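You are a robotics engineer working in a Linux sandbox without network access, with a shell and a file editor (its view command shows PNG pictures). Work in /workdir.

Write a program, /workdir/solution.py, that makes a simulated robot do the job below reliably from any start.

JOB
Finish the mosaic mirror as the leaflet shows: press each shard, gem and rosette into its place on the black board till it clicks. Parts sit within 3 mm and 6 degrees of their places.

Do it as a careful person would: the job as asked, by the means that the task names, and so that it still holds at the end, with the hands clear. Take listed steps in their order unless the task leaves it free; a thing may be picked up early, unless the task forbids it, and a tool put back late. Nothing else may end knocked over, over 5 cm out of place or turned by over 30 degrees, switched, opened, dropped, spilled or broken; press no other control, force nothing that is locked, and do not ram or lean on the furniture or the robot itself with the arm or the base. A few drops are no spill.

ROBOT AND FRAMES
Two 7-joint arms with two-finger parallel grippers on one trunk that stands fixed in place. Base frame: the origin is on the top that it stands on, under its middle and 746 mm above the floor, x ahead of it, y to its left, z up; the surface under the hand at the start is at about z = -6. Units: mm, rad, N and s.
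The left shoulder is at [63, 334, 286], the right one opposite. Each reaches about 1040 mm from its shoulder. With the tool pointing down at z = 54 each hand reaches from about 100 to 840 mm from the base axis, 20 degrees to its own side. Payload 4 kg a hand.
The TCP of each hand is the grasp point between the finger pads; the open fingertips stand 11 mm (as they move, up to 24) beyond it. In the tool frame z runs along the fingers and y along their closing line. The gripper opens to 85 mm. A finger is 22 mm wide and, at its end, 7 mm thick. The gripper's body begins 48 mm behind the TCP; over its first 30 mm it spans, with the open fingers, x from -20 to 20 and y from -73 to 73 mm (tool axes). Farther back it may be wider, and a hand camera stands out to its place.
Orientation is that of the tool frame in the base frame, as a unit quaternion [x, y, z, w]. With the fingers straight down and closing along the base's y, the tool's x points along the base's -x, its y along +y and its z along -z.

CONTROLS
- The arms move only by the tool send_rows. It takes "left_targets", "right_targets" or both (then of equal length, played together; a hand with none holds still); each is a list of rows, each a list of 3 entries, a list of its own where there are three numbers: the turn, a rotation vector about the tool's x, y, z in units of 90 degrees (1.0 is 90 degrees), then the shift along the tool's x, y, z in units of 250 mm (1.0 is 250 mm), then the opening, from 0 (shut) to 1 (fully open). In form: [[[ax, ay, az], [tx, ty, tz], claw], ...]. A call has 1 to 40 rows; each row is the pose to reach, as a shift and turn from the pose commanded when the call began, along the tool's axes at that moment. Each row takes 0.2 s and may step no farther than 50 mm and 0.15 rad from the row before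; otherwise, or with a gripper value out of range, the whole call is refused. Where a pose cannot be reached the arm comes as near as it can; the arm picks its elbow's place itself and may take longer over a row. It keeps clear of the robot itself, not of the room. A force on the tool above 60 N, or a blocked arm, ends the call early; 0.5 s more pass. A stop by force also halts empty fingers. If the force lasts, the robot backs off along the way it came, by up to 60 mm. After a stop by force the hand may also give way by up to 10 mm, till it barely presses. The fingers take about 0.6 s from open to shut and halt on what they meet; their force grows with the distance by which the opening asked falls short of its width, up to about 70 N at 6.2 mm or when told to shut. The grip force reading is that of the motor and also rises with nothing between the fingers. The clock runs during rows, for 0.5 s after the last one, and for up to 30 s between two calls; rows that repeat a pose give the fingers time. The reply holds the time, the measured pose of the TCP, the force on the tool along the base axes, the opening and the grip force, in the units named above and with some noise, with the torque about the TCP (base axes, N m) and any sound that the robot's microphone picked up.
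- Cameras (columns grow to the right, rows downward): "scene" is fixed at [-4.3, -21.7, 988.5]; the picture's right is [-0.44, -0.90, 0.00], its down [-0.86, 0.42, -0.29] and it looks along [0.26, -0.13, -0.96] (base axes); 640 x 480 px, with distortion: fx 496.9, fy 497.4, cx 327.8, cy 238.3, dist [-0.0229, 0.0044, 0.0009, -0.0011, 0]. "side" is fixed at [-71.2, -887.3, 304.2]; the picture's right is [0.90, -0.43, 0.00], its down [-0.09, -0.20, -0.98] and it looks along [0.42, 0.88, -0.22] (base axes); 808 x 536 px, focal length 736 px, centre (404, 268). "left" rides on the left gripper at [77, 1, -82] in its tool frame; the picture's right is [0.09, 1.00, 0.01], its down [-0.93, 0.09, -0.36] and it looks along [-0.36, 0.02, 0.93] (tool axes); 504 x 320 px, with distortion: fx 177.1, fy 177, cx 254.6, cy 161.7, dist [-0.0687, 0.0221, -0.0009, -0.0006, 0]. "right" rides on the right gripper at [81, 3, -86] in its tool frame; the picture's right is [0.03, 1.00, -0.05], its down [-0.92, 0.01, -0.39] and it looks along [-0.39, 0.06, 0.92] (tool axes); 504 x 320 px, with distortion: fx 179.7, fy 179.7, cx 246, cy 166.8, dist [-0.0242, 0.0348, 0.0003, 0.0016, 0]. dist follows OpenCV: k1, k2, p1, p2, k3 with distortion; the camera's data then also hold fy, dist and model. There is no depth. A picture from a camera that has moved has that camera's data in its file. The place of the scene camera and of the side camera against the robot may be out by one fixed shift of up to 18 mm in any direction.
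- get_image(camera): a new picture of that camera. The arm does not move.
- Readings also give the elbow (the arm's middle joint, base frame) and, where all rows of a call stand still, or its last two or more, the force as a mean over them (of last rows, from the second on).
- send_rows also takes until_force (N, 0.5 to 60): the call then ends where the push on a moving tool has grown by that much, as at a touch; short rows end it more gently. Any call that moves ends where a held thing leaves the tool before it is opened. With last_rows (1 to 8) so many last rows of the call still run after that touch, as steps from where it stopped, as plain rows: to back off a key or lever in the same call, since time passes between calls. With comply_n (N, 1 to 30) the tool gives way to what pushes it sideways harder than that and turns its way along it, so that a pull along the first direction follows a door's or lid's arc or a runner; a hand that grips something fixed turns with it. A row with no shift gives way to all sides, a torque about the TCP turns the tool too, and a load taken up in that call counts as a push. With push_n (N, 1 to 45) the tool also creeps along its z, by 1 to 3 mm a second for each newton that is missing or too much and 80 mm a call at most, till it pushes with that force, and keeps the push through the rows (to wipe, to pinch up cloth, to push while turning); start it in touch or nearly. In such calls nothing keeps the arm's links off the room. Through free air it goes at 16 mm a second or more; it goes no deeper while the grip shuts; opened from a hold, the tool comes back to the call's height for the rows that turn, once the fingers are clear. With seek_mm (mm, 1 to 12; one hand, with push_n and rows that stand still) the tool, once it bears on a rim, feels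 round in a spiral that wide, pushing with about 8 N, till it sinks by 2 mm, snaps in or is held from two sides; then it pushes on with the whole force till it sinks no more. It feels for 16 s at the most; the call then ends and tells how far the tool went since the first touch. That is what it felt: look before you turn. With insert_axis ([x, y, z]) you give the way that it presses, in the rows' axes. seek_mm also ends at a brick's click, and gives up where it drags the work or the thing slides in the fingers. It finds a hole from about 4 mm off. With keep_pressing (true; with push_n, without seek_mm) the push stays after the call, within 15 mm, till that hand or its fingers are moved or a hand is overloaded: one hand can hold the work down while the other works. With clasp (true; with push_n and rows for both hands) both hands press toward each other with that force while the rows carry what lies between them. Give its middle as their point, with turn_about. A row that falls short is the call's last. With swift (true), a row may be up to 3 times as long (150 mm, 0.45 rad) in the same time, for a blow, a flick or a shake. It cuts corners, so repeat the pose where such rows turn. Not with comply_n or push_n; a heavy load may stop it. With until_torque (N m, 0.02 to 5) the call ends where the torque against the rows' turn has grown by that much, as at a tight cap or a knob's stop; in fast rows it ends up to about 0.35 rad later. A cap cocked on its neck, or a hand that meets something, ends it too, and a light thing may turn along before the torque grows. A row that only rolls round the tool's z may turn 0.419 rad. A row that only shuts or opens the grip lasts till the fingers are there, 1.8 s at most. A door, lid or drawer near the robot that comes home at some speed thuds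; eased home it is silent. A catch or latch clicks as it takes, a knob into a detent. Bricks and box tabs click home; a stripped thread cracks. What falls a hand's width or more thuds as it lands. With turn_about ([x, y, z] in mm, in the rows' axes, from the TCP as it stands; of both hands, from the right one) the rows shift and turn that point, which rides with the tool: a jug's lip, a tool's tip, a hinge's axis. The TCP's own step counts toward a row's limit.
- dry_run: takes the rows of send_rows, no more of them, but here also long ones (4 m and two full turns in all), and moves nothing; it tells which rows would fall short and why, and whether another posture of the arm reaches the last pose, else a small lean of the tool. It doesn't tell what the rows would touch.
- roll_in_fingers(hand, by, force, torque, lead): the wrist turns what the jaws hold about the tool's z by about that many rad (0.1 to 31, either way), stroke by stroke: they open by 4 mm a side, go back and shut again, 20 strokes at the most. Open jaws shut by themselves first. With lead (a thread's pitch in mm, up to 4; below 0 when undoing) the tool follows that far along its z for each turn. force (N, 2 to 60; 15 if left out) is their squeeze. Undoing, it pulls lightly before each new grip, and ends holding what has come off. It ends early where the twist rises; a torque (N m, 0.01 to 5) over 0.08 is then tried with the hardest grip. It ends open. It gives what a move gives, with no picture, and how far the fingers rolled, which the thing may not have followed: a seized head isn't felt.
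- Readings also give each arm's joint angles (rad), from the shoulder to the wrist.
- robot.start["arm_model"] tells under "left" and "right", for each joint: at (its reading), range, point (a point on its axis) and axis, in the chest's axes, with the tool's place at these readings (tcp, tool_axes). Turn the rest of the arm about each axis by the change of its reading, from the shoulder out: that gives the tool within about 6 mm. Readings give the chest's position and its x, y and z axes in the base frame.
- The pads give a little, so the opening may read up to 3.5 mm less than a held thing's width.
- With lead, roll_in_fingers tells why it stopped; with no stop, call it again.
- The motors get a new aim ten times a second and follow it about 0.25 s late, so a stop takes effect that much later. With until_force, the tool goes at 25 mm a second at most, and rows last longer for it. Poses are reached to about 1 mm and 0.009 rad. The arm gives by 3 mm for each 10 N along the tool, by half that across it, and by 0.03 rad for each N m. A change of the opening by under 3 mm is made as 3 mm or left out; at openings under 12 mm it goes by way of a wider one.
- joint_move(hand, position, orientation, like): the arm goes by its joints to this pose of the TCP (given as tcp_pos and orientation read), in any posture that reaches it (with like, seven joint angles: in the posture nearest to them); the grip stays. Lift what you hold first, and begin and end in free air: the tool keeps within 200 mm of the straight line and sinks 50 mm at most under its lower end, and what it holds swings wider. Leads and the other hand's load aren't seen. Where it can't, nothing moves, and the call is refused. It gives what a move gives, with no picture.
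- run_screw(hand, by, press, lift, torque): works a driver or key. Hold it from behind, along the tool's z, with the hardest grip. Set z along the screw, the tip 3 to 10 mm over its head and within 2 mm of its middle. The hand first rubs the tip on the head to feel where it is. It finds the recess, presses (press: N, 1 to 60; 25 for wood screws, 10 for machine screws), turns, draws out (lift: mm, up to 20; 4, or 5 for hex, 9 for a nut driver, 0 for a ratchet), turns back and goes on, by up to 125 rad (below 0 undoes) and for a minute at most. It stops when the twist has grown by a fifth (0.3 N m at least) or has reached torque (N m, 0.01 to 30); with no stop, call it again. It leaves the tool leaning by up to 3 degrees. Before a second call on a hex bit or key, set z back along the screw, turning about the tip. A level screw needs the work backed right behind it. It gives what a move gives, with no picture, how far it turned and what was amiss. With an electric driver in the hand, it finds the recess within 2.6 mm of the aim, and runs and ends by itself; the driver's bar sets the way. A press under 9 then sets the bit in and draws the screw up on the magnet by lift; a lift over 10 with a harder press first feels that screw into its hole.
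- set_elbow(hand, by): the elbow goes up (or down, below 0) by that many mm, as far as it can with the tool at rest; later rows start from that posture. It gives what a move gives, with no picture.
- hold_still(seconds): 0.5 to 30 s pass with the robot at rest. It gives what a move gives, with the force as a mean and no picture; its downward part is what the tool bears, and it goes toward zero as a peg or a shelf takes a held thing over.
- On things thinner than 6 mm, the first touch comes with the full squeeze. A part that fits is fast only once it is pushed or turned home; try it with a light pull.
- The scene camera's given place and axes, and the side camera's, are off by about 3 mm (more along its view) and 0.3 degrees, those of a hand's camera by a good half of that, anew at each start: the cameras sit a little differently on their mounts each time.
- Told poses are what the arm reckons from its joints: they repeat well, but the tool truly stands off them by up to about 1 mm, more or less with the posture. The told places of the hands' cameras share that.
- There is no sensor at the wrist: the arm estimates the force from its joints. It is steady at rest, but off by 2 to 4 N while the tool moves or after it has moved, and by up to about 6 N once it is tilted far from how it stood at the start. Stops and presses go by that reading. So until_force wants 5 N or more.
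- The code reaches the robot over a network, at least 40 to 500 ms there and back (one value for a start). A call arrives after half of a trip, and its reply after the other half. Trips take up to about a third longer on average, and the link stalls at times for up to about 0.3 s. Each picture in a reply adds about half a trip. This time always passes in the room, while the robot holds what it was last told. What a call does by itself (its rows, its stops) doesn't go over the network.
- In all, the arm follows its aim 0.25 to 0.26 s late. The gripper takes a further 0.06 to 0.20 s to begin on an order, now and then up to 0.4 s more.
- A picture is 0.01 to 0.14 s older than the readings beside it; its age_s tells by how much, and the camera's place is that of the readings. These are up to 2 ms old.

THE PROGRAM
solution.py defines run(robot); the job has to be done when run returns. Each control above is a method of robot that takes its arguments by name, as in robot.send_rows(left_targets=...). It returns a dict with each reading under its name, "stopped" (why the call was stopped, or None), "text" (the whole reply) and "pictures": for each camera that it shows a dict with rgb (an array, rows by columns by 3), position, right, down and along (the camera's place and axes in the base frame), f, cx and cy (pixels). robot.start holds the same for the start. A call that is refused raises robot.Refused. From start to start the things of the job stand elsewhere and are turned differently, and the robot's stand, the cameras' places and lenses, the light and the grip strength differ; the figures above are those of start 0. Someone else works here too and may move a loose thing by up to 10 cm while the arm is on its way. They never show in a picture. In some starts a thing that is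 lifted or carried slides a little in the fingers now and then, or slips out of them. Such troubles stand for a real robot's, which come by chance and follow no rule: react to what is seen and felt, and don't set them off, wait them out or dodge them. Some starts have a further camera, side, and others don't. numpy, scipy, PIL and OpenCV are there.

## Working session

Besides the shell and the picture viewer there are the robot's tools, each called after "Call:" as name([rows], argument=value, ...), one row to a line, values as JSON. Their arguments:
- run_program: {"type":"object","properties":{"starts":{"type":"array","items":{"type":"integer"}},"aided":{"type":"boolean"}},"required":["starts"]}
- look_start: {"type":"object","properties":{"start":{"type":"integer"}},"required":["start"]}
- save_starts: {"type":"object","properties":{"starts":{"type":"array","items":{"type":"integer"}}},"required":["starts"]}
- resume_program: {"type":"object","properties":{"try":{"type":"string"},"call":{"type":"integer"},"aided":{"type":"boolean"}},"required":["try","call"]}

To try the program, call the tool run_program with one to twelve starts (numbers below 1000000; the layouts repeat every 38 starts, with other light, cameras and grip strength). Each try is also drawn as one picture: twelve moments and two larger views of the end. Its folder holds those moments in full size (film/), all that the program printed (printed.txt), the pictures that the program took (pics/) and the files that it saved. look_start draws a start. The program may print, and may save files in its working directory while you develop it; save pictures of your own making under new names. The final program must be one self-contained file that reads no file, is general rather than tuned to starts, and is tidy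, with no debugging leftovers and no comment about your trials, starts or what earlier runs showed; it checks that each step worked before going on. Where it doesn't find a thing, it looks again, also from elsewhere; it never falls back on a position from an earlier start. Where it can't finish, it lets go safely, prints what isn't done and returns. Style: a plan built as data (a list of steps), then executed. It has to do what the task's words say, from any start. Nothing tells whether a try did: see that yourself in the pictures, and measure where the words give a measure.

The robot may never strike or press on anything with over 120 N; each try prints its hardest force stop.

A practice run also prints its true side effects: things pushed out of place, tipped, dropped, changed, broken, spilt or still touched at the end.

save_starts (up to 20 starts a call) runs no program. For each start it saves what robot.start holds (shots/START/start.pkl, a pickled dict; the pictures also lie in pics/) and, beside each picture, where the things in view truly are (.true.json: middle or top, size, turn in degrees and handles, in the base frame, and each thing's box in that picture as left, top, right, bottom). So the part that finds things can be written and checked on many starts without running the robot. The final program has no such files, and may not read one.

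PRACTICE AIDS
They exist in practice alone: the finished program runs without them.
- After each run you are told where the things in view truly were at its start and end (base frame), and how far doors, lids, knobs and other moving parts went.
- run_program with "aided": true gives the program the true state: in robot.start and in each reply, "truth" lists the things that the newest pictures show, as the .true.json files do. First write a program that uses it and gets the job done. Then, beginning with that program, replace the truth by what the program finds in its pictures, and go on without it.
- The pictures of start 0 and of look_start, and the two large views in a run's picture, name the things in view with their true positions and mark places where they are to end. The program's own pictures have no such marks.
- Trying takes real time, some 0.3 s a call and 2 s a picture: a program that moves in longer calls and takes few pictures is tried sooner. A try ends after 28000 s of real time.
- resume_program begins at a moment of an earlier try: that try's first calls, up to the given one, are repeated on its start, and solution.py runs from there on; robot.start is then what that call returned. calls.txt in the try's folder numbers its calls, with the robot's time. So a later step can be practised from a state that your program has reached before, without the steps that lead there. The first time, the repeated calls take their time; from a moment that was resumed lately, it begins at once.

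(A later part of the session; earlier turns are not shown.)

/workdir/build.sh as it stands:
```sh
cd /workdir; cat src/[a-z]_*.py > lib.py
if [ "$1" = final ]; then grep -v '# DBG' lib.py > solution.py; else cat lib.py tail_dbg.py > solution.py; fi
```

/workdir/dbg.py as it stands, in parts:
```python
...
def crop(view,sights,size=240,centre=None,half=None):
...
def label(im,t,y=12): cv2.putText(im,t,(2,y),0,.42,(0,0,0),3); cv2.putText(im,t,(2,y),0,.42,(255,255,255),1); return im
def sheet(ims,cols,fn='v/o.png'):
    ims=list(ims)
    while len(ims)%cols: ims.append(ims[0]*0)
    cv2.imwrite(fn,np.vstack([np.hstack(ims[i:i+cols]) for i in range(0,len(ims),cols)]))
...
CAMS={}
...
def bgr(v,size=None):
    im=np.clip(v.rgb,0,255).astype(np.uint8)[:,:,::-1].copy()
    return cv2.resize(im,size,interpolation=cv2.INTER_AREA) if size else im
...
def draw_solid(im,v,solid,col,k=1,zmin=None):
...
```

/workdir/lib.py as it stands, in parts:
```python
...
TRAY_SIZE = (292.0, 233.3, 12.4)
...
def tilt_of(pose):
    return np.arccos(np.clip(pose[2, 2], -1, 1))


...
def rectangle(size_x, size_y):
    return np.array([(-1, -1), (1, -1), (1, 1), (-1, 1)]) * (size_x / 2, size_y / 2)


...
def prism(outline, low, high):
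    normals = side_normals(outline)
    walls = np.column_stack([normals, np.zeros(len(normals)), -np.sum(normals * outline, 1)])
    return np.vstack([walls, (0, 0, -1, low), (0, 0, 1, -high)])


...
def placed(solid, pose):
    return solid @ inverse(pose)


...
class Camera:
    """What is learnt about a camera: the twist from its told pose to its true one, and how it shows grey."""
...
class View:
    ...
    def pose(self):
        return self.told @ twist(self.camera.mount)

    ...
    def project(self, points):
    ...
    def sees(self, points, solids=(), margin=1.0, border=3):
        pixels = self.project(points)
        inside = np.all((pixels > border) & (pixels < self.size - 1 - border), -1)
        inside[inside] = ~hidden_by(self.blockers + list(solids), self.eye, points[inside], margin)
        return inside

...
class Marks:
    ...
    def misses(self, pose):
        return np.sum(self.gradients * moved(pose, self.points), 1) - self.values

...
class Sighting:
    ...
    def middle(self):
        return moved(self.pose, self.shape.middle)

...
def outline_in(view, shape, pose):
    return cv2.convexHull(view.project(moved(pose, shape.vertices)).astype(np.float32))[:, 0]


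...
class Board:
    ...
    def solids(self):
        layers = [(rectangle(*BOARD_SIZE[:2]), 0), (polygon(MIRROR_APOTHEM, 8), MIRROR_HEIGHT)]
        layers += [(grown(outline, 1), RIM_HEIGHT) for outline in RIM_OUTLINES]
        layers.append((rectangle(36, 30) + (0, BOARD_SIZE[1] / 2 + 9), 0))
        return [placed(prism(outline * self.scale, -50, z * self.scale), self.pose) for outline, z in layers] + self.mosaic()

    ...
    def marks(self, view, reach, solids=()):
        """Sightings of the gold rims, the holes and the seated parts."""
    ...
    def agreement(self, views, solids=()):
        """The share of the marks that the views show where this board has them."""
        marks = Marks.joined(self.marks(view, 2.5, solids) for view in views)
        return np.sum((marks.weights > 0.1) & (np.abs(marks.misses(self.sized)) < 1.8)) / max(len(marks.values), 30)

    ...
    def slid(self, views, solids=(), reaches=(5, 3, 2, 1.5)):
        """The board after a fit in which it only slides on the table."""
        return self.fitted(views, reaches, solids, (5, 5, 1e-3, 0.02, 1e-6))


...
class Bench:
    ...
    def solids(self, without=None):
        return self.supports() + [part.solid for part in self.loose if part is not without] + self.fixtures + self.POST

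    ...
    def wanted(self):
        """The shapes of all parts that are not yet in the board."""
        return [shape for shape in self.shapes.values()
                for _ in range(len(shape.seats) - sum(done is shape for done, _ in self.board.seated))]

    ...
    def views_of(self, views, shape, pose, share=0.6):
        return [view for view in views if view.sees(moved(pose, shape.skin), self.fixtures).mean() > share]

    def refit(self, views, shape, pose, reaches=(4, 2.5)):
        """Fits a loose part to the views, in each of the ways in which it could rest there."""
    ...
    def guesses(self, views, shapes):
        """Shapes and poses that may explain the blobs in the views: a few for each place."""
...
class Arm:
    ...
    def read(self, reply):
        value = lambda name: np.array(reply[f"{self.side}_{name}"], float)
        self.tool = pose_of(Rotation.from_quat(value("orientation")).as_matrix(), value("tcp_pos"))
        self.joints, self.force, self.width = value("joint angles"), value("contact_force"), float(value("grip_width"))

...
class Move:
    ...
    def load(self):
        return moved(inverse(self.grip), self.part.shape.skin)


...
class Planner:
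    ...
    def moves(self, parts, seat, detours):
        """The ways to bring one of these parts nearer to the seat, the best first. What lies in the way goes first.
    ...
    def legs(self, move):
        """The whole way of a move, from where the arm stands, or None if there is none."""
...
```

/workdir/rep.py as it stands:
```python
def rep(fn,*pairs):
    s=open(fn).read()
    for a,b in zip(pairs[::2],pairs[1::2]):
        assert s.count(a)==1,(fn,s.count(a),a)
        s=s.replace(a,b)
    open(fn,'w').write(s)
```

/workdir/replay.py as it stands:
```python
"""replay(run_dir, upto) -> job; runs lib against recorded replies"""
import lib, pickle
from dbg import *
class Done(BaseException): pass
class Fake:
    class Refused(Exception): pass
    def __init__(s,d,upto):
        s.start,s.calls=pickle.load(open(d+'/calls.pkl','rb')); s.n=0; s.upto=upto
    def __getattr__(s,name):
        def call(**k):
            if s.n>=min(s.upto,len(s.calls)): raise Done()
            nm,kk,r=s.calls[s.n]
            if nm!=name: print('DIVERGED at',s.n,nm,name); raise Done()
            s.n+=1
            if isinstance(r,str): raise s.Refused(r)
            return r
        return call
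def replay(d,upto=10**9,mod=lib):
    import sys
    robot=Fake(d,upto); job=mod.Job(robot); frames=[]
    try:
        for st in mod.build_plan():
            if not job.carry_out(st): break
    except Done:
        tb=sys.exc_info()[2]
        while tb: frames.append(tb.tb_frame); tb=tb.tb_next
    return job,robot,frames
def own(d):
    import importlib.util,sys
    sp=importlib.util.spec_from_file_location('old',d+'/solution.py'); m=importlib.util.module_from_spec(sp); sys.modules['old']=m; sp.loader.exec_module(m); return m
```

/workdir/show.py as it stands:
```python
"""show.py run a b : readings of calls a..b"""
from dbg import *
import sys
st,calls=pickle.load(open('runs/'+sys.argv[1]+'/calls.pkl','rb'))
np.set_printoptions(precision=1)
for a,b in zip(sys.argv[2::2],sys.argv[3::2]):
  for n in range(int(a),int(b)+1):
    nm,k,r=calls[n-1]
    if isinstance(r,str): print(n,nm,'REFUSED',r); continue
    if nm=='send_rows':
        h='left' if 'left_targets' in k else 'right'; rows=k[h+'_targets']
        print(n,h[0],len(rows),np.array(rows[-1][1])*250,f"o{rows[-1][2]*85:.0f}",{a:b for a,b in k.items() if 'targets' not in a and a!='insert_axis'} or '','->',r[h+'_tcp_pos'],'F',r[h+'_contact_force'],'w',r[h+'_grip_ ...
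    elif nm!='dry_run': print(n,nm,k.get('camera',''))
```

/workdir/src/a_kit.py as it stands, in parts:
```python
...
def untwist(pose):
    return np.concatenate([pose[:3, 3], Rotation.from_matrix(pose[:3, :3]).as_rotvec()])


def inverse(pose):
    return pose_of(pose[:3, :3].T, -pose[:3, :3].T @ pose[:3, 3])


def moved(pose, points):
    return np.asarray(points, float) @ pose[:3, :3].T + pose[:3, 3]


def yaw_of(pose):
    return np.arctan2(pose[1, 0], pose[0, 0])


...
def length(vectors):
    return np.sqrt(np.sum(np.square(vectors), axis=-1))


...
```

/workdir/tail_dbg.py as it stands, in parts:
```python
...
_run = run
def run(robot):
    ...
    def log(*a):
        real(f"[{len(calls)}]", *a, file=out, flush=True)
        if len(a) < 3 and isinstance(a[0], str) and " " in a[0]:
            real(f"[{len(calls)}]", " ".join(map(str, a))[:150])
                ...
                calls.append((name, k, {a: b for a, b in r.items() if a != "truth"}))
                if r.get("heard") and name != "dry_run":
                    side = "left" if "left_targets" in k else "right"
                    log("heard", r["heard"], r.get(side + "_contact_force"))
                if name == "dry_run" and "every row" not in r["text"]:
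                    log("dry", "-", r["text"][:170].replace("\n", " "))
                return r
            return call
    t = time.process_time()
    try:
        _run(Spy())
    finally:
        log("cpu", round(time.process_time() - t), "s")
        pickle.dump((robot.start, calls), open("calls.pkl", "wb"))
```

```bash
cd /workdir && ls runs/013_start38/film | head -40; ls runs/013_start38/pics | tail -4; cat > brief.py <<'E'
import sys,re,glob
for pat in sys.argv[1:]:
  for d in sorted(glob.glob('runs/'+pat+'*')):
    out=''
    for l in open(d+'/log.txt'):
        n,t=l.rstrip().split(' ',1); nums=re.findall(r'-?\d+\.?\d*',t)
        if t.startswith('=='): w=t.split(); out+=f"\n{n}{w[1][:4]} {w[2]} {w[3][0]} ({float(nums[0]):.0f},{float(nums[1]):.0f},{float(nums[2]):.0f}) "+' '.join(x for x in w[-4:] if not x.endswith('0.00'))
        elif t.startswith('held'): out+=f" |h{nums[0]} {nums[1]},{nums[3]},{float(nums[5]):.0f}"
        elif t.startswith(('contact','sought')): out+=f" {t[:2]}{nums[0]},{nums[1]},{nums[2]}"
        elif t.startswith('heard'): out+=' '+t.split()[1].upper()+(f"{float(nums[-1]):.0f}" if nums else '')
        elif t.startswith('seated'): out+=f" |s{nums[0]} {nums[1]},{nums[2]},{nums[3]}"
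        elif t.startswith('dry'): out+='.'
        else: out+='\n'+n+t[:140]
    print(d,out)
E
python brief.py 013
```

```text
00_0s.png
01_24s.png
02_59s.png
03_93s.png
04_120s.png
05_163s.png
06_217s.png
07_274s.png
08_344s.png
09_430s.png
10_564s.png
11_688s.png
456_right.json
456_right.png
462_right.json
462_right.png
runs/013_start38 
[72]teal fit r (256,-444,13) s0.86 lean0.19 c4.1 |h0.75 -0.1,0.,-0 co0.2,0.2,2.1 SNAP46 |s0.84 0.8,-0.,-0.
[96]pink fit r (326,-435,13) s0.91 c0.9 |h0.61 -0.1,0.8,-0 co-0.4,0.3,3.1 SNAP43 |s0.58 0.5,0.5,-1.4
[120]yell fit r (92,72,1) s0.57 lean0.19 c2.3 |h0.58 0.1,-1.,0 co-0.1,-0.1,1.6 SNAP46 |s0.67 0.4,0.6,0.4
[147]blue fit l (319,120,13) s0.78 c0.9 |h0.68 -0.1,0.,-0 co-0.1,0.3,2.1 SNAP33 |s0.84 -0.1,-0.1,-0.
[174]red fit r (108,202,8) s0.80 tilt0.21 lean0.19 c2.5 |h0.64 0.,0.,0 co-0.1,-0.1,1.5 SNAP48 |s0.62 -0.4,0.9,-0.5
[201]gree fit l (280,212,13) s0.63 c1.9 |h0.58 -2.9,0.,-0 co0.,0.5,1.8 SNAP34 |s0.89 0.7,0.5,-0.4
[227]purp fit r (405,-348,13) s0.87 lean0.19 c2.1 |h0.67 -0.2,0.,-0 co-0.1,0.2,1.7 SNAP48 |s0.85 -0.9,-0.3,0.4
[253]oran fit l (203,-355,13) s0.78 c1.8 |h0.56 -2.1,-0.,0 co-0.4,-0.5,2.5 SNAP39 |s0.75 1.3,0.5,0.1
[279]gem fit r (374,172,13) s0.87 c0.6 |h0.43 0.,1.,0 co0.3,0.1,3.1 SNAP45 |s0.69 -0.9,0.1,0.2
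[306]gem fit l (306,-315,13) s0.81 c1.5 |h0.51 0.1,0.,-0 co-0.3,0.3,2.7 SNAP31 |s0.67 -0.4,0.1,0.2
[330]rose fit l (372,107,12) s0.92 c0.3 |h0.5 0.,-1.,0 SNAP-2 co-0.1,0.1,-0.4 |s0.82 0.4,1.2,-0.
[354]rose fit r (404,-293,12) s0.84 c0.3 |h0.55 0.,-0.7,0 SNAP0 co0.3,-0.6,-0. |s0.72 1.2,0.4,-0.
[379]rose fit l (355,248,12) s0.92 c0.5 |h0.6 0.1,-0.,-0 SNAP1 co0.,-0.4,0.9 |s0.8 0.3,-0.,0.
[404]rose fit r (433,-432,12) s0.87 lean0.38 c4.7 |h0.65 0.1,-0.8,0 SNAP0 co0.2,0.5,-0.3 |s0.72 0.1,0.7,-0.
[421]The mosaic mirror is finished.
[421]cpu 36 s
runs/013_start43 
[73]teal fit l (206,-341,11) s0.82 c2.2 |h0.65 0.,0.,-0 co0.2,-0.2,1.9 SNAP25 |s0.9 0.6,0.5,0.4
[96]pink drag l (359,315,11) s0.71 c5.9
[111]pink fit r (360,294,11) s0.84 c1.8
[116]press in the pink shard: the right arm did not get there: stopped in row 3 (right hand): the held thing left the tool; the commanded pose is
[154]press in the pink shard: there is no way to take the part
[193]pink drag l (396,328,11) s0.64 c6.5
[209]pink fit r (394,286,11) s0.84 c2.1 |h0.55 -0.3,-3.5,-0 co-0.2,-0.,2.4 SNAP18 |s0.67 1.,0.7,-0.1
[232]yell fit r (243,309,11) s0.86 c1.0 |h0.62 -0.1,1.,-0 co-0.2,0.3,2.9 SNAP21 |s0.75 0.6,0.6,0.1
[255]blue fit r (332,-209,11) s0.77 c0.9
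[260]press in the blue shard: the fingers did not close on the part's sides
[299]blue fit l (256,-220,11) s0.79 c0.9 |h0.64 -0.1,0.,-0 co0.2,0.1,1.8 SNAP38 |s0.73 1.2,0.2,-0.2
[328]red drag r (238,418,5) s0.89 tilt0.21 lean0.49 c10.3
[343]press in the red shard: the red part is not where it was
[383]red fit r (234,426,-1) s0.87 lean0.19 c4.8 |h0.67 0.2,-0.,-0 co-0.2,0.2,2.3 SNAP24 |s0.59 -0.4,1.3,-0.1
[409]gree drag l (304,-358,11) s0.85 lean0.30 c7.2
[424]gree fit r (332,-329,11) s0.82 c1.0 |h0.63 0.2,0.,0 co-0.,-0.,2.3 SNAP28 |s0.72 -1.6,0.8,0.6
[447]purp fit r (361,179,11) s0.84 c0.9 |h0.68 1.,0.,0 co-0.1,0.2,2.9 SNAP24 |s0.83 -0.7,0.2,0.3
[472]oran fit l (162,-231,11) s0.79 c1.6 |h0.59 -0.1,-1.2,-0 co0.2,-0.,0.9 SNAP25 |s0.45 -0.9,1.3,0.2
[495]gem fit l (425,210,11) s0.84 c4.1 |h0.48 0.5,0.,0 co0.4,-0.,2.2 SNAP45 |s0.64 -1.3,0.3,0.2
[522]gem fit r (410,-315,11) s0.81 c0.6 |h0.53 0.,1.4,-0 co-0.2,0.4,3.7 SNAP24 |s0.7 -1.3,-0.2,0.
[549]rose fit l (439,168,10) s0.85 c0.3 |h0.5 -0.,-1.,0 SNAP0 co0.6,-0.3,0.3 |s0.79 -0.3,1.1,0.
[572]rose fit l (403,-223,10) s0.83 c0.3 |h0.38 -0.,-1.7,0 SNAP1 co0.4,0.1,-1.1 |s0.75 -0.9,-1.,-0.
[594]rose fit l (452,323,10) s0.88 c0.7 |h0.79 -0.,-0.,0 SNAP3 co0.,-0.9,0.9 |s0.73 -0.,-0.5,0.
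[618]rose fit r (389,-376,10) s0.87 c1.6 |h0.73 0.,0.,-0 SNAP1 co0.,0.8,0.6 |s0.7 -0.4,-0.7,-0.
[636]The mosaic mirror is finished.
[636]cpu 96 s
runs/013_start45 
[72]teal fit r (330,-409,14) s0.86 c2.2 |h0.64 -0.1,0.,-0 co0.,0.1,1.9 SNAP22 |s0.92 0.5,0.4,0.3
[98]pink fit l (328,232,14) s0.75 c0.7 |h0.58 1.2,0.,0 co0.3,0.1,1.7 SNAP20 |s0.59 0.8,0.1,-0.3
[124]yell fit r (265,102,14) s0.80 c0.8 |h0.67 -0.1,-0.,0 SNAP-1 co0.1,-0.4,1.3 |s0.66 0.8,0.4,0.1
[146]blue fit r (435,-296,14) s0.81 c0.8 |h0.65 0.,0.,0 co0.2,0.3,1.9 SNAP23 |s0.79 1.6,0.4,-0.5
[169]red fit r (154,193,8) s0.73 tilt0.24 c1.2 |h0.63 -0.1,-4.,-0 co0.7,-0.3,0.4 SNAP24 |s0.54 1.8,0.8,-0.2
[193]gree fit r (430,-409,14) s0.79 c0.8 |h0.64 -0.2,-0.,-0 co-0.2,-0.2,2.5 SNAP26 |s0.9 1.1,0.4,-0.5
[218]purp fit l (337,161,14) s0.78 c0.8 |h0.65 0.1,0.,-0 co0.1,0.2,1.7 SNAP19 |s0.9 1.,0.6,0.2
[241]oran fit l (268,-358,14) s0.80 lean0.19 c2.8
[246]press in the orange shard: the fingers did not close on the part's sides
[285]oran fit l (251,-362,3) s0.89 lean0.19 c3.7 |h0.62 0.2,-0.,-0 co-0.3,-0.,3.3 SNAP21 |s0.69 0.4,-0.4,-0.5
[310]press in gem 1: the gem part is not where it was
[348]gem fit r (352,236,14) s0.81 c0.6 |h0.37 0.,0.,0 co0.4,-0.4,1.8 SNAP40 |s0.65 -1.8,-0.1,0.
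[372]gem drag r (556,-315,3) s0.69 c5.9
[385]gem fit r (570,-302,3) s0.80 c0.6 |h0.39 -0.,0.,0 co0.2,-0.1,2.3 SNAP44
[403]press in gem 2: the board is not in sight
[450]gem press r (355,-204,18) s0.76 c0.0 |s0.6 -0.3,-0.6,-0.3
[466]rose fit l (430,149,13) s0.89 c0.3 |h0.46 0.1,-0.,-0 SNAP-2 co0.3,0.,0.4 |s0.76 0.6,1.7,-0.
[490]rose fit r (484,-259,13) s0.90 c0.3 |h0.65 0.,-0.8,0 co0.2,0.4,7. so-0.7,-1.3,0.8 SNAP21 |s0.69 1.8,-0.1,0.
[516]rose fit l (386,281,13) s0.91 c0.4 |h0.66 0.,-0.,-0 co0.2,-0.3,1.4 SNAP42 |s0.74 0.,-0.3,-0.
[543]rose fit r (519,-393,13) s0.89 c1.3 |h0.5 0.,0.,0 co0.8,0.4,2. SNAP28 |s0.71 0.8,0.1,0.
[562]The mosaic mirror is finished.
[562]cpu 67 s
runs/013_start52 
[55]find the board and the parts: the board is not where it seemed to be
[127]teal fit l (300,-313,15) s0.83 c2.2 |h0.65 -0.1,0.8,-0 SNAP-2 co0.1,0.6,1.3 |s0.89 0.6,0.2,0.2
[152]pink drag r (391,-293,15) s0.92 c5.9
[165]pink fit r (378,-280,15) s0.76 c1.3 |h0.72 0.1,0.,0 co0.2,-0.,2.2 SNAP20 |s0.68 -0.2,-0.3,-0.7
[188]yell fit r (269,237,15) s0.87 c1.2 |h0.64 0.3,-0.,-0 co-0.,0.,1.9 SNAP20 |s0.64 0.7,0.7,0.1
[211]blue fit r (497,-231,15) s0.83 c0.8 |h0.67 -0.2,1.1,-0 SNAP-1 co-0.6,-0.7,1.1 |s0.88 0.8,-0.2,-0.3
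[235]red lay l (163,338,11) s0.80 tilt0.29 lean0.95 c15.5
[254]red fit l (313,-217,15) s0.75 c0.9 |h0.55 2.2,0.,0 co0.3,0.3,2.1 SNAP22 |s0.46 -1.2,0.7,-0.2
[277]gree fit l (278,361,15) s0.75 lean0.19 c2.2 |h0.66 0.2,0.,0 co-0.2,-0.4,1.9 SNAP20 |s0.76 1.4,0.6,-0.7
[300]purp fit l (350,277,15) s0.88 c0.7 |h0.66 0.2,0.,-0 SNAP-0 co0.1,0.2,0.6 |s0.8 1.,0.3,0.1
[322]oran fit l (204,-236,4) s0.85 c0.8 |h0.59 -0.4,-0.,-0 SNAP1 co0.5,0.3,0.6 |s0.62 1.6,1.,-0.5
[344]gem fit l (435,354,15) s0.85 c0.7 |h0.36 -0.1,0.,0 co0.2,0.1,2. SNAP25 |s0.64 -1.2,0.4,0.2
[370]gem fit r (355,-165,15) s0.89 c0.6 |h0.5 0.,0.,-0 co0.,0.3,1.9 SNAP26 |s0.65 -0.7,0.,-0.1
[395]rose fit l (426,257,14) s0.89 c0.3 |h0.69 0.2,-0.,-0 co0.2,-0.2,2. SNAP23 |s0.68 -0.3,0.7,-0.
[420]rose fit r (476,-140,14) s0.84 c0.3 |h0.46 0.1,0.,0 co0.4,0.4,2.1 SNAP24 |s0.7 0.6,0.2,0.
[445]rose fit l (408,404,14) s0.88 c1.5 |h0.56 0.2,-2.6,-0 SNAP-1 co-0.1,0.1,-0.7 |s0.67 0.5,-0.8,0.
[470]rose fit r (494,-287,14) s0.79 c0.5 |h0.66 0.1,-0.,-0 co-0.1,0.4,1.6 SNAP28 |s0.64 -0.,0.4,0.
[489]The mosaic mirror is finished.
[489]cpu 44 s
```

```bash
cd /workdir && cat > hooks.py <<'E'


def install_hooks(G, count, events):
    memo = {}

    def snap(o):
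        n = type(o).__name__
        if n == "Shape":
            return {"@": n, "kind": o.kind, "scale": o.scale}
        if n == "Arm":
            return {"@": n, **{k: snap(v) for k, v in vars(o).items() if k not in ("robot", "hulls")}, "hulls": {}}
        if n in ("View", "Camera", "Board", "Bench", "Sighting", "Move"):
            d = {k: snap(v) for k, v in vars(o).items() if k != "rgb"}
            if n == "View":
                d["rgb"] = memo.setdefault(id(o.rgb), (o.rgb, o.rgb.astype(np.uint8)))[1]
            return {"@": n, **d}
        if isinstance(o, (list, tuple)):
            return type(o)(map(snap, o))
        if isinstance(o, dict):
            return {k: snap(v) for k, v in o.items()}
        return o.copy() if isinstance(o, np.ndarray) else o if isinstance(o, (int, float, str, bool, np.generic)) else None

    def hook(owner, name):
        f = getattr(G[owner], name) if owner else G[name]

        def g(*a, **k):
            state = lambda: snap([{"bench": x.bench, "arms": x.arms} if type(x).__name__ in ("Job", "Planner") else x for x in a])
            e = {"n": count(), "name": name, "args": state()}
            events.append(e)
            r = f(*a, **k)
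            e["after"], e["result"] = state(), snap(r)
            return r
        setattr(G[owner], name, g) if owner else G.__setitem__(name, g)
    for owner, name in (("Bench", "inspect"), ("Bench", "locate"), ("Job", "track_board"), ("Planner", "moves"), ("", "fit_held")):
        hook(owner, name)
E
python - <<'E'
from rep import rep
rep('tail_dbg.py','''    t = time.process_time()
''','''    t, events = time.process_time(), []
    install_hooks(globals(), lambda: len(calls), events)
''','''open("calls.pkl", "wb"))
''','''open("calls.pkl", "wb"))
        pickle.dump(events, open("events.pkl", "wb"))
''')
rep('build.sh','cat lib.py tail_dbg.py','cat lib.py hooks.py tail_dbg.py')
E
cat >> dbg.py <<'E'
import lib,functools
SHP=functools.lru_cache(None)(Shape)
def unsnap(o):
    if isinstance(o,(list,tuple)): return type(o)(map(unsnap,o))
    if isinstance(o,dict):
        if '@' not in o: return {k:unsnap(v) for k,v in o.items()}
        if o['@']=='Shape': return SHP(o['kind'],o['scale'])
        if o['@']=='Camera': return CAMS.setdefault(tuple(o['mount'])+tuple(o['grey'])+tuple(o['leeway']),Camera(o['leeway'],o['mount'].copy(),o['grey']))
        c=getattr(lib,o['@']); x=c.__new__(c); x.__dict__.update({k:unsnap(v) for k,v in o.items() if k!='@'})
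        if o['@']=='View': x.rgb=x.rgb.astype(np.float32)
        return x
    return o.copy() if isinstance(o,np.ndarray) else o
@functools.lru_cache(2)
def _ev(run): return pickle.load(open(sorted(glob.glob(f'runs/*{run}/events.pkl'))[-1],'rb'))
def events(run,name,lo=0,hi=10**6): return [unsnap(e) for e in _ev(run) if e['name']==name and lo<=e['n']<=hi]
def scene_of(v,bench,k=1):
    im=bgr(v,tuple(v.size*k))
    for p in bench.loose:
        if v.sees(p.middle[None])[0]: cv2.polylines(im,[np.round((outline_in(v,p.shape,p.pose)+.5)*k*16-8).astype(np.int32)],True,(255,255,0),1,cv2.LINE_AA,4)
    for t in bench.trays: draw_solid(im,v,placed(prism(rectangle(*TRAY_SIZE[:2])*bench.board.scale,-1,0),t),(0,0,255),k)
    draw_solid(im,v,bench.board.solids()[0],(0,255,0),k,bench.board.pose[2,3]-1)
    return im
E
cat > mkev.py <<'E'
from replay import *
import sys
exec(open('hooks.py').read())
for d in sys.argv[1:]:
    d='runs/'+d; m=own(d); ev=[]; m.print=lambda *a:None
    robot=Fake(d,10**9); install_hooks(vars(m),lambda:robot.n,ev)
    try: m._run(robot)
    except Done: print('cut',robot.n)
    pickle.dump(ev,open(d+'/events.pkl','wb'))
E
sh build.sh; python mkev.py 013_start38 013_start43 & python mkev.py 013_start45 013_start52; wait; du -sh runs; df -h . | tail -1
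cat > insp.py <<'E'
"""insp.py run:n ... : inspection views with before (left) / after fits"""
from dbg import *
import sys
ims=[]
for a in sys.argv[1:]:
    r,n=a.split(':'); e=events('start'+r,'inspect',0,int(n))[-1]; b,views,p=e['after']
    print(a,e['n'],e['result'],p.middle,round(p.score,2),round(tilt_of(p.pose),2),'before',e['args'][2].middle)
    views=(views*2)[-2:]
    ims.append(np.hstack([label(crop(v,[p],320),a) for v in views]+[scene_of(views[0],b)]))
sheet(ims,1 if len(ims)<4 else 2)
E
python insp.py 38:120 38:201 38:253 43:96 43:111 43:343 45:241 52:254
```

```text
1.1G	runs
/dev/vda        252G  2.7G   79G   4% /
38:120 119 True [92.25 71.48  1.37] 0.57 0.0 before [91.91 70.7   1.37]
38:201 200 True [280.49 211.73  12.65] 0.63 0.0 before [280.36 215.23  12.65]
38:253 252 True [ 203.23 -354.76   12.65] 0.78 0.0 before [ 203.19 -355.99   12.65]
43:96 95 True [358.93 315.2   11.24] 0.71 0.0 before [359.24 313.75  11.24]
43:111 110 True [359.49 294.24  11.24] 0.84 0.0 before [358.93 295.2   11.24]
43:343 343 False [209.54 446.34   5.07] 0.89 0.21 before [209.54 446.34   5.07]
45:241 240 True [ 267.98 -358.29   13.53] 0.8 0.0 before [ 268.94 -358.47    9.16]
52:254 253 True [ 313.32 -217.03   15.23] 0.75 0.0 before [ 311.75 -218.77   15.23]
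```

View /workdir/v/o.png

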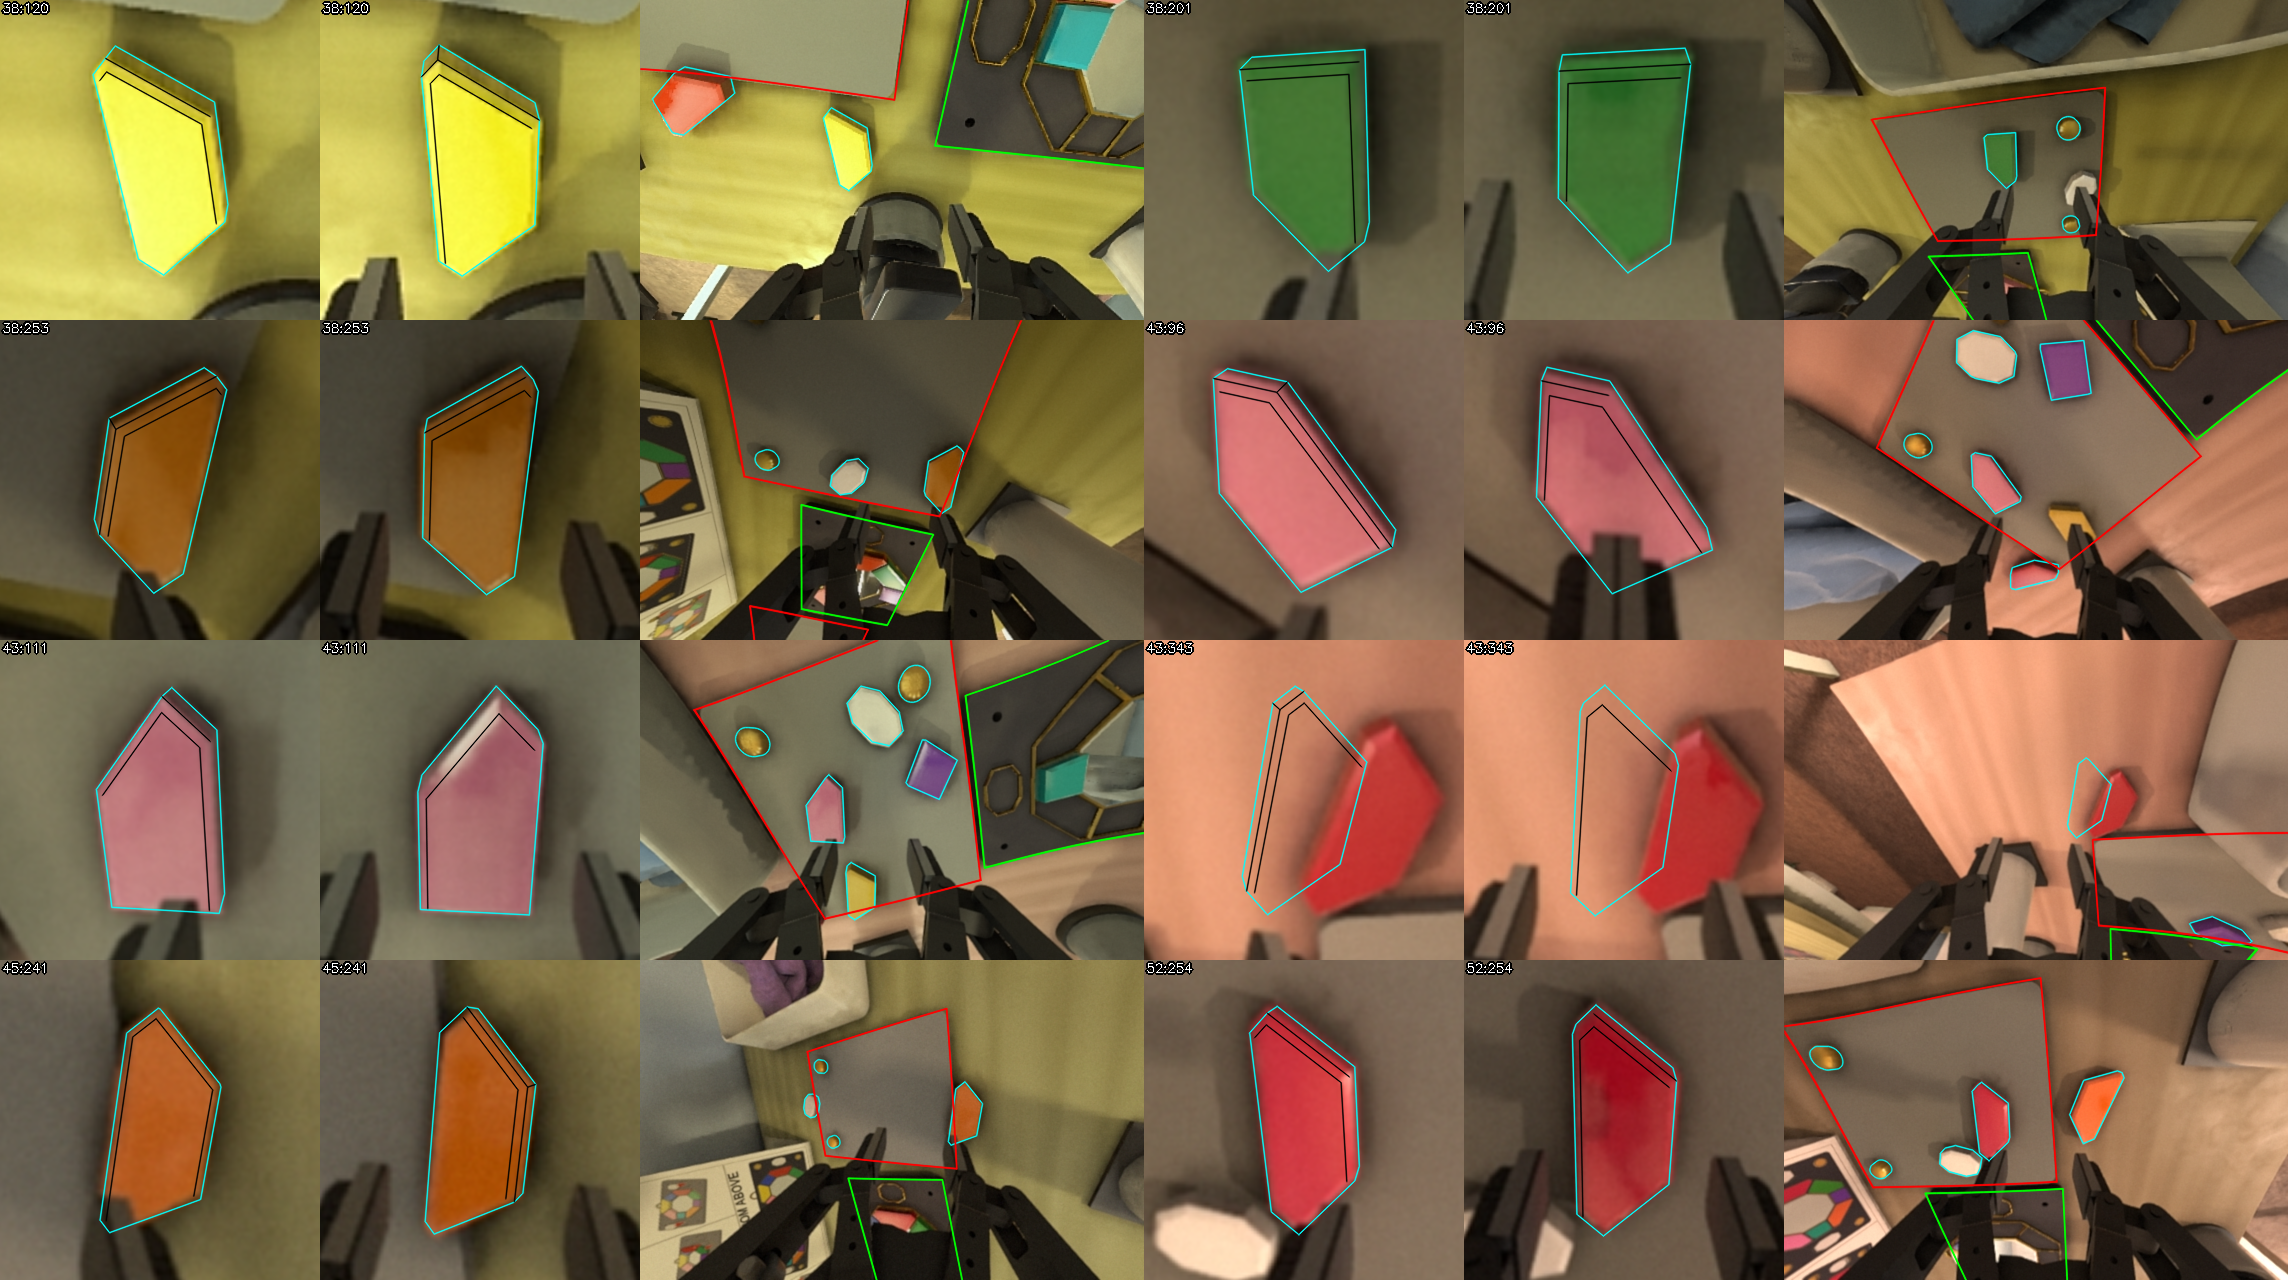

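```bash
cd /workdir && cat > t19.py <<'E'
from dbg import *
ims=[]
for n in (154,186):
    e=events('start43','moves',0,n)[-1]; P,parts,seat,det=e['args']; b=P['bench']; parts=[p for p in b.loose if p.shape.kind=='pink']
    print(e['n'],[(p.shape.kind,p.middle.round(),round(p.score,2),round(tilt_of(p.pose),2)) for p in b.loose if p.middle[1]>100])
    pl=Planner(b,P['arms'])
    for m in itertools.islice(pl.moves(parts,seat,det),12): print('  ',m.action,m.arm.side,round(m.cost,1),m.goal[:3,3],pl.legs(m) is not None)
    l=events('start43','locate',0,n)[-1]; vs=l['after'][1]
    v=min([v for v in vs if v.sees(parts[0].middle[None])[0]],key=lambda v:length(v.eye-parts[0].middle))
    im=scene_of(v,b,2)
    for f in b.fixtures[:4]: draw_solid(im,v,f,(255,0,255),2,b.board.table)
    ims.append(im)
e=events('start45','track_board',400,403)[-1]; J,views,solids=e['args']; b=J['bench']; v=views[0]
bd=b.board.slid(views,solids); print(bd.agreement(views,solids),b.board.agreement(views,solids),len(b.board.marks(v,2.5,solids).values),untwist(inverse(b.board.pose)@bd.pose))
im=scene_of(v,b,2); m=b.board.marks(v,2.5,solids)
for p,w,r in zip(v.project(moved(b.board.sized,m.points)),m.weights,m.misses(b.board.sized)): cv2.circle(im,tuple(np.round(p*2+.5).astype(int)),2,(0,255,0) if w>.1 and abs(r)<1.8 else (0,0,255),-1)
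ims.append(im)
sheet(ims,2)
E
python t19.py
```

```text
154 [('rosette', array([452., 324.,  10.]), np.float64(0.92), np.float64(0.0)), ('pink', array([397., 329.,   8.]), np.float64(0.64), np.float64(0.2)), ('yellow', array([242., 309.,  11.]), np.float64(0.9), np.float64(0.0)), ('purple', array([361., 178.,  11.]), np.float64(0.88), np.float64(0.0)), ('rosette', array([438., 169.,  10.]), np.float64(0.87), np.float64(0.0)), ('gem', array([426., 210.,  11.]), np.float64(0.74), np.float64(0.0)), ('red', array([238., 418.,   5.]), np.float64(0.66), np.float64(0.22))]
185 [('rosette', array([452., 324.,  10.]), np.float64(0.91), np.float64(0.0)), ('pink', array([395., 326.,  11.]), np.float64(0.9), np.float64(0.0)), ('yellow', array([242., 309.,  11.]), np.float64(0.88), np.float64(0.0)), ('purple', array([361., 178.,  11.]), np.float64(0.88), np.float64(0.0)), ('rosette', array([438., 169.,  10.]), np.float64(0.87), np.float64(0.0)), ('gem', array([426., 210.,  11.]), np.float64(0.74), np.float64(0.0)), ('red', array([238., 418.,   5.]), np.float64(0.64), np.float64(0.22))]
   drag left 6.5 [388.35 291.32   3.29] True
   drag left 6.5 [373.05 294.37   3.29] True
   drag left 6.8 [403.66 294.37   3.29] True
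   drag right 6.9 [388.35 291.32   3.29] True
   drag right 6.9 [373.05 294.37   3.29] True
   drag left 7.0 [360.07 303.04   3.29] True
   drag right 7.0 [373.05 294.37   3.29] True
   drag right 7.0 [388.35 291.32   3.29] True
   drag left 7.1 [388.35 291.32   3.29] True
   drag left 7.1 [373.05 294.37   3.29] True
   drag left 7.1 [363.48 271.27   3.29] True
   drag left 7.1 [388.35 266.32   3.29] True
0.49812734082397003 0.46441947565543074 534 [-0.22  0.05  0.    0.    0.   -0.  ]
```

View /workdir/v/o.png

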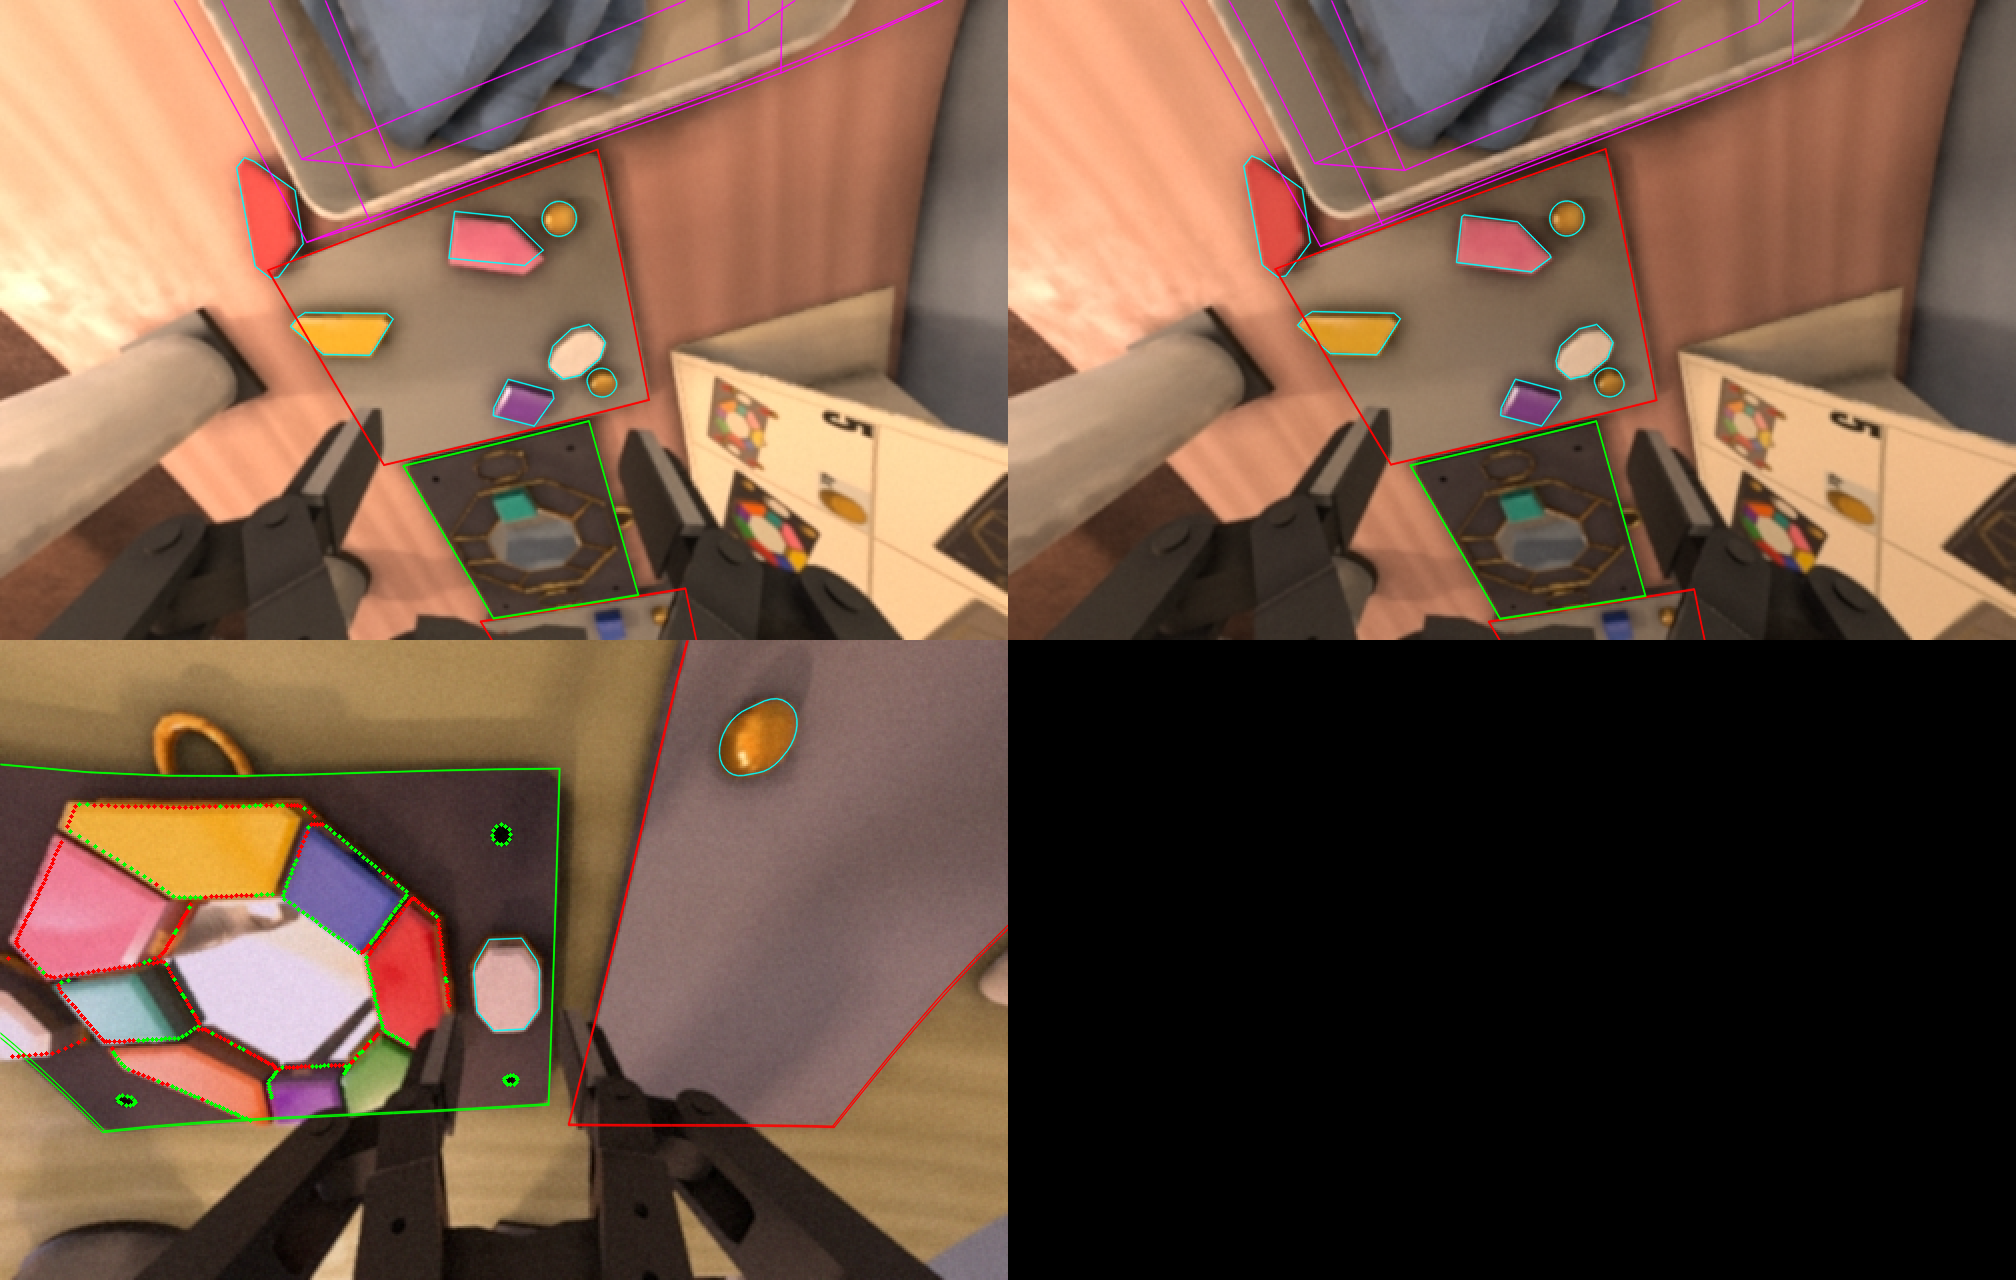

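```bash
cd /workdir && python show.py 013_start43 112 117 256 261 329 334; python show.py 013_start45 242 247; cat > t19.py <<'E'
from dbg import *
l=events('start43','locate',0,154)[-1]; b,views=l['args']
sh=b.shapes['pink']
for s,p in b.guesses(views,set(b.wanted())):
    if length(p[:2,3]-(396,328))<40:
        r=b.refit(views,s,p); print(s.kind,p[:3,3],round(yaw_of(p),2),'->',r.middle,round(yaw_of(r.pose),2),round(tilt_of(r.pose),2),round(r.score,2),len(b.views_of(views,s,p)))
t=[p for p in events('start43','locate',0,186)[-1]['after'][0].loose if p.shape.kind=='pink'][0]
print(t.pose[:3,3],yaw_of(t.pose),b.refit(views,sh,t.pose).score)
f=[p for p in l['after'][0].loose if p.shape.kind=='pink'][0]
sheet([crop(v,[f],300) for v in b.views_of(views,sh,t.pose,0.1)],5)
E
python t19.py
```

```text
113 r 6 [ 0.7  0.5 -0. ] o50  -> [360.4, 295.8, 62.5] F [1.1, -0.1, 1.2] w 50.5 0.2  
114 r 8 [-0.3  0.6 29.6] o50 {'until_force': 9} -> [359.4, 295.1, 32.4] F [0.8, 0.0, 1.5] w 50.5 0.1  
115 r 1 [0. 0. 0.] o0  -> [359.9, 295.4, 33.6] F [0.4, -0.1, 3.5] w 35.5 85.5  
116 r 3 [ -0.1   0.2 -29. ] o0  -> [359.4, 295.5, 62.4] F [0.8, 1.2, -0.1] w 0.0 68.5 stopped in row 3 (right hand): the held thing left the tool; the comma 
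117 r 3 [ -0.   -0.1 -32.6] o0  -> [359.2, 295.7, 95.2] F [2.8, 0.4, 0.8] w 0.0 68.8  
257 r 6 [-4.7  0.3  0.1] o50  -> [333.1, -208.8, 62.7] F [0.2, 1.5, 0.5] w 50.5 0.0  
258 r 8 [ 0.1  0.4 29.7] o50 {'until_force': 9} -> [331.7, -208.4, 32.2] F [1.0, 0.7, -0.9] w 50.5 0.0  
259 r 1 [0. 0. 0.] o0  -> [331.7, -208.5, 32.4] F [1.0, 0.6, -0.8] w 0.0 57.7  
260 r 1 [0. 0. 0.] o50  -> [331.6, -208.5, 32.4] F [1.3, 0.7, -0.7] w 50.5 0.2  
261 r 5 [ -0.   -0.4 -62.6] o50  -> [332.2, -208.9, 95.7] F [-0.3, -0.4, -0.7] w 50.5 0.0  
330 r 7 [-3.4  2.1 22.3] o0  -> [238.9, 420.6, 50.2] F [0.4, 1.0, -0.8] w 0.0 68.3  
331 r 6 [-5.5  0.4 19.8] o0 {'until_force': 5} -> [240.5, 421.8, 39.4] F [1.4, 1.0, -0.1] w 0.0 68.6 stopped in row 6 (right hand): the force on the tool changed by as muc 
332 r 8 [  8.9 -38.7   5.5] o0  -> [211.5, 449.5, 36.7] F [1.4, 1.0, 1.0] w 0.0 68.4  
333 r 3 [  8.9  -0.1 -28.6] o0  -> [210.5, 449.3, 66.7] F [2.4, 2.5, -0.1] w 0.0 68.6  
243 l 8 [  8.9 -19.3  17.6] o46  -> [266.0, -357.0, 68.4] F [2.2, -1.6, 1.8] w 46.2 0.0  
244 l 8 [-6.4 -0.3 30.1] o46 {'until_force': 9} -> [266.2, -357.0, 37.5] F [2.6, -1.5, 1.4] w 46.2 0.0  
245 l 1 [0. 0. 0.] o0  -> [266.3, -356.7, 37.6] F [1.7, -2.0, 0.4] w 0.0 58.8  
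246 l 1 [0. 0. 0.] o46  -> [266.2, -356.7, 37.6] F [1.7, -1.9, 0.5] w 45.6 0.1  
247 l 4 [ 10.7  -0.1 -56.4] o46  -> [266.9, -357.0, 95.6] F [0.6, -2.4, -0.6] w 45.6 0.1  
pink [387.44 329.84   3.29] 2.62 -> [395.   325.6   11.24] 2.61 0.0 0.92 5
gem [389.29 328.39   3.29] 2.51 -> [391.27 331.09  11.24] 2.6 0.0 0.03 4
pink [399.7  317.99   3.29] -0.63 -> [398.51 326.2   11.24] -0.55 0.0 0.47 4
[388.35 331.32   3.29] 2.609609124487895 0.9172025872785315
```

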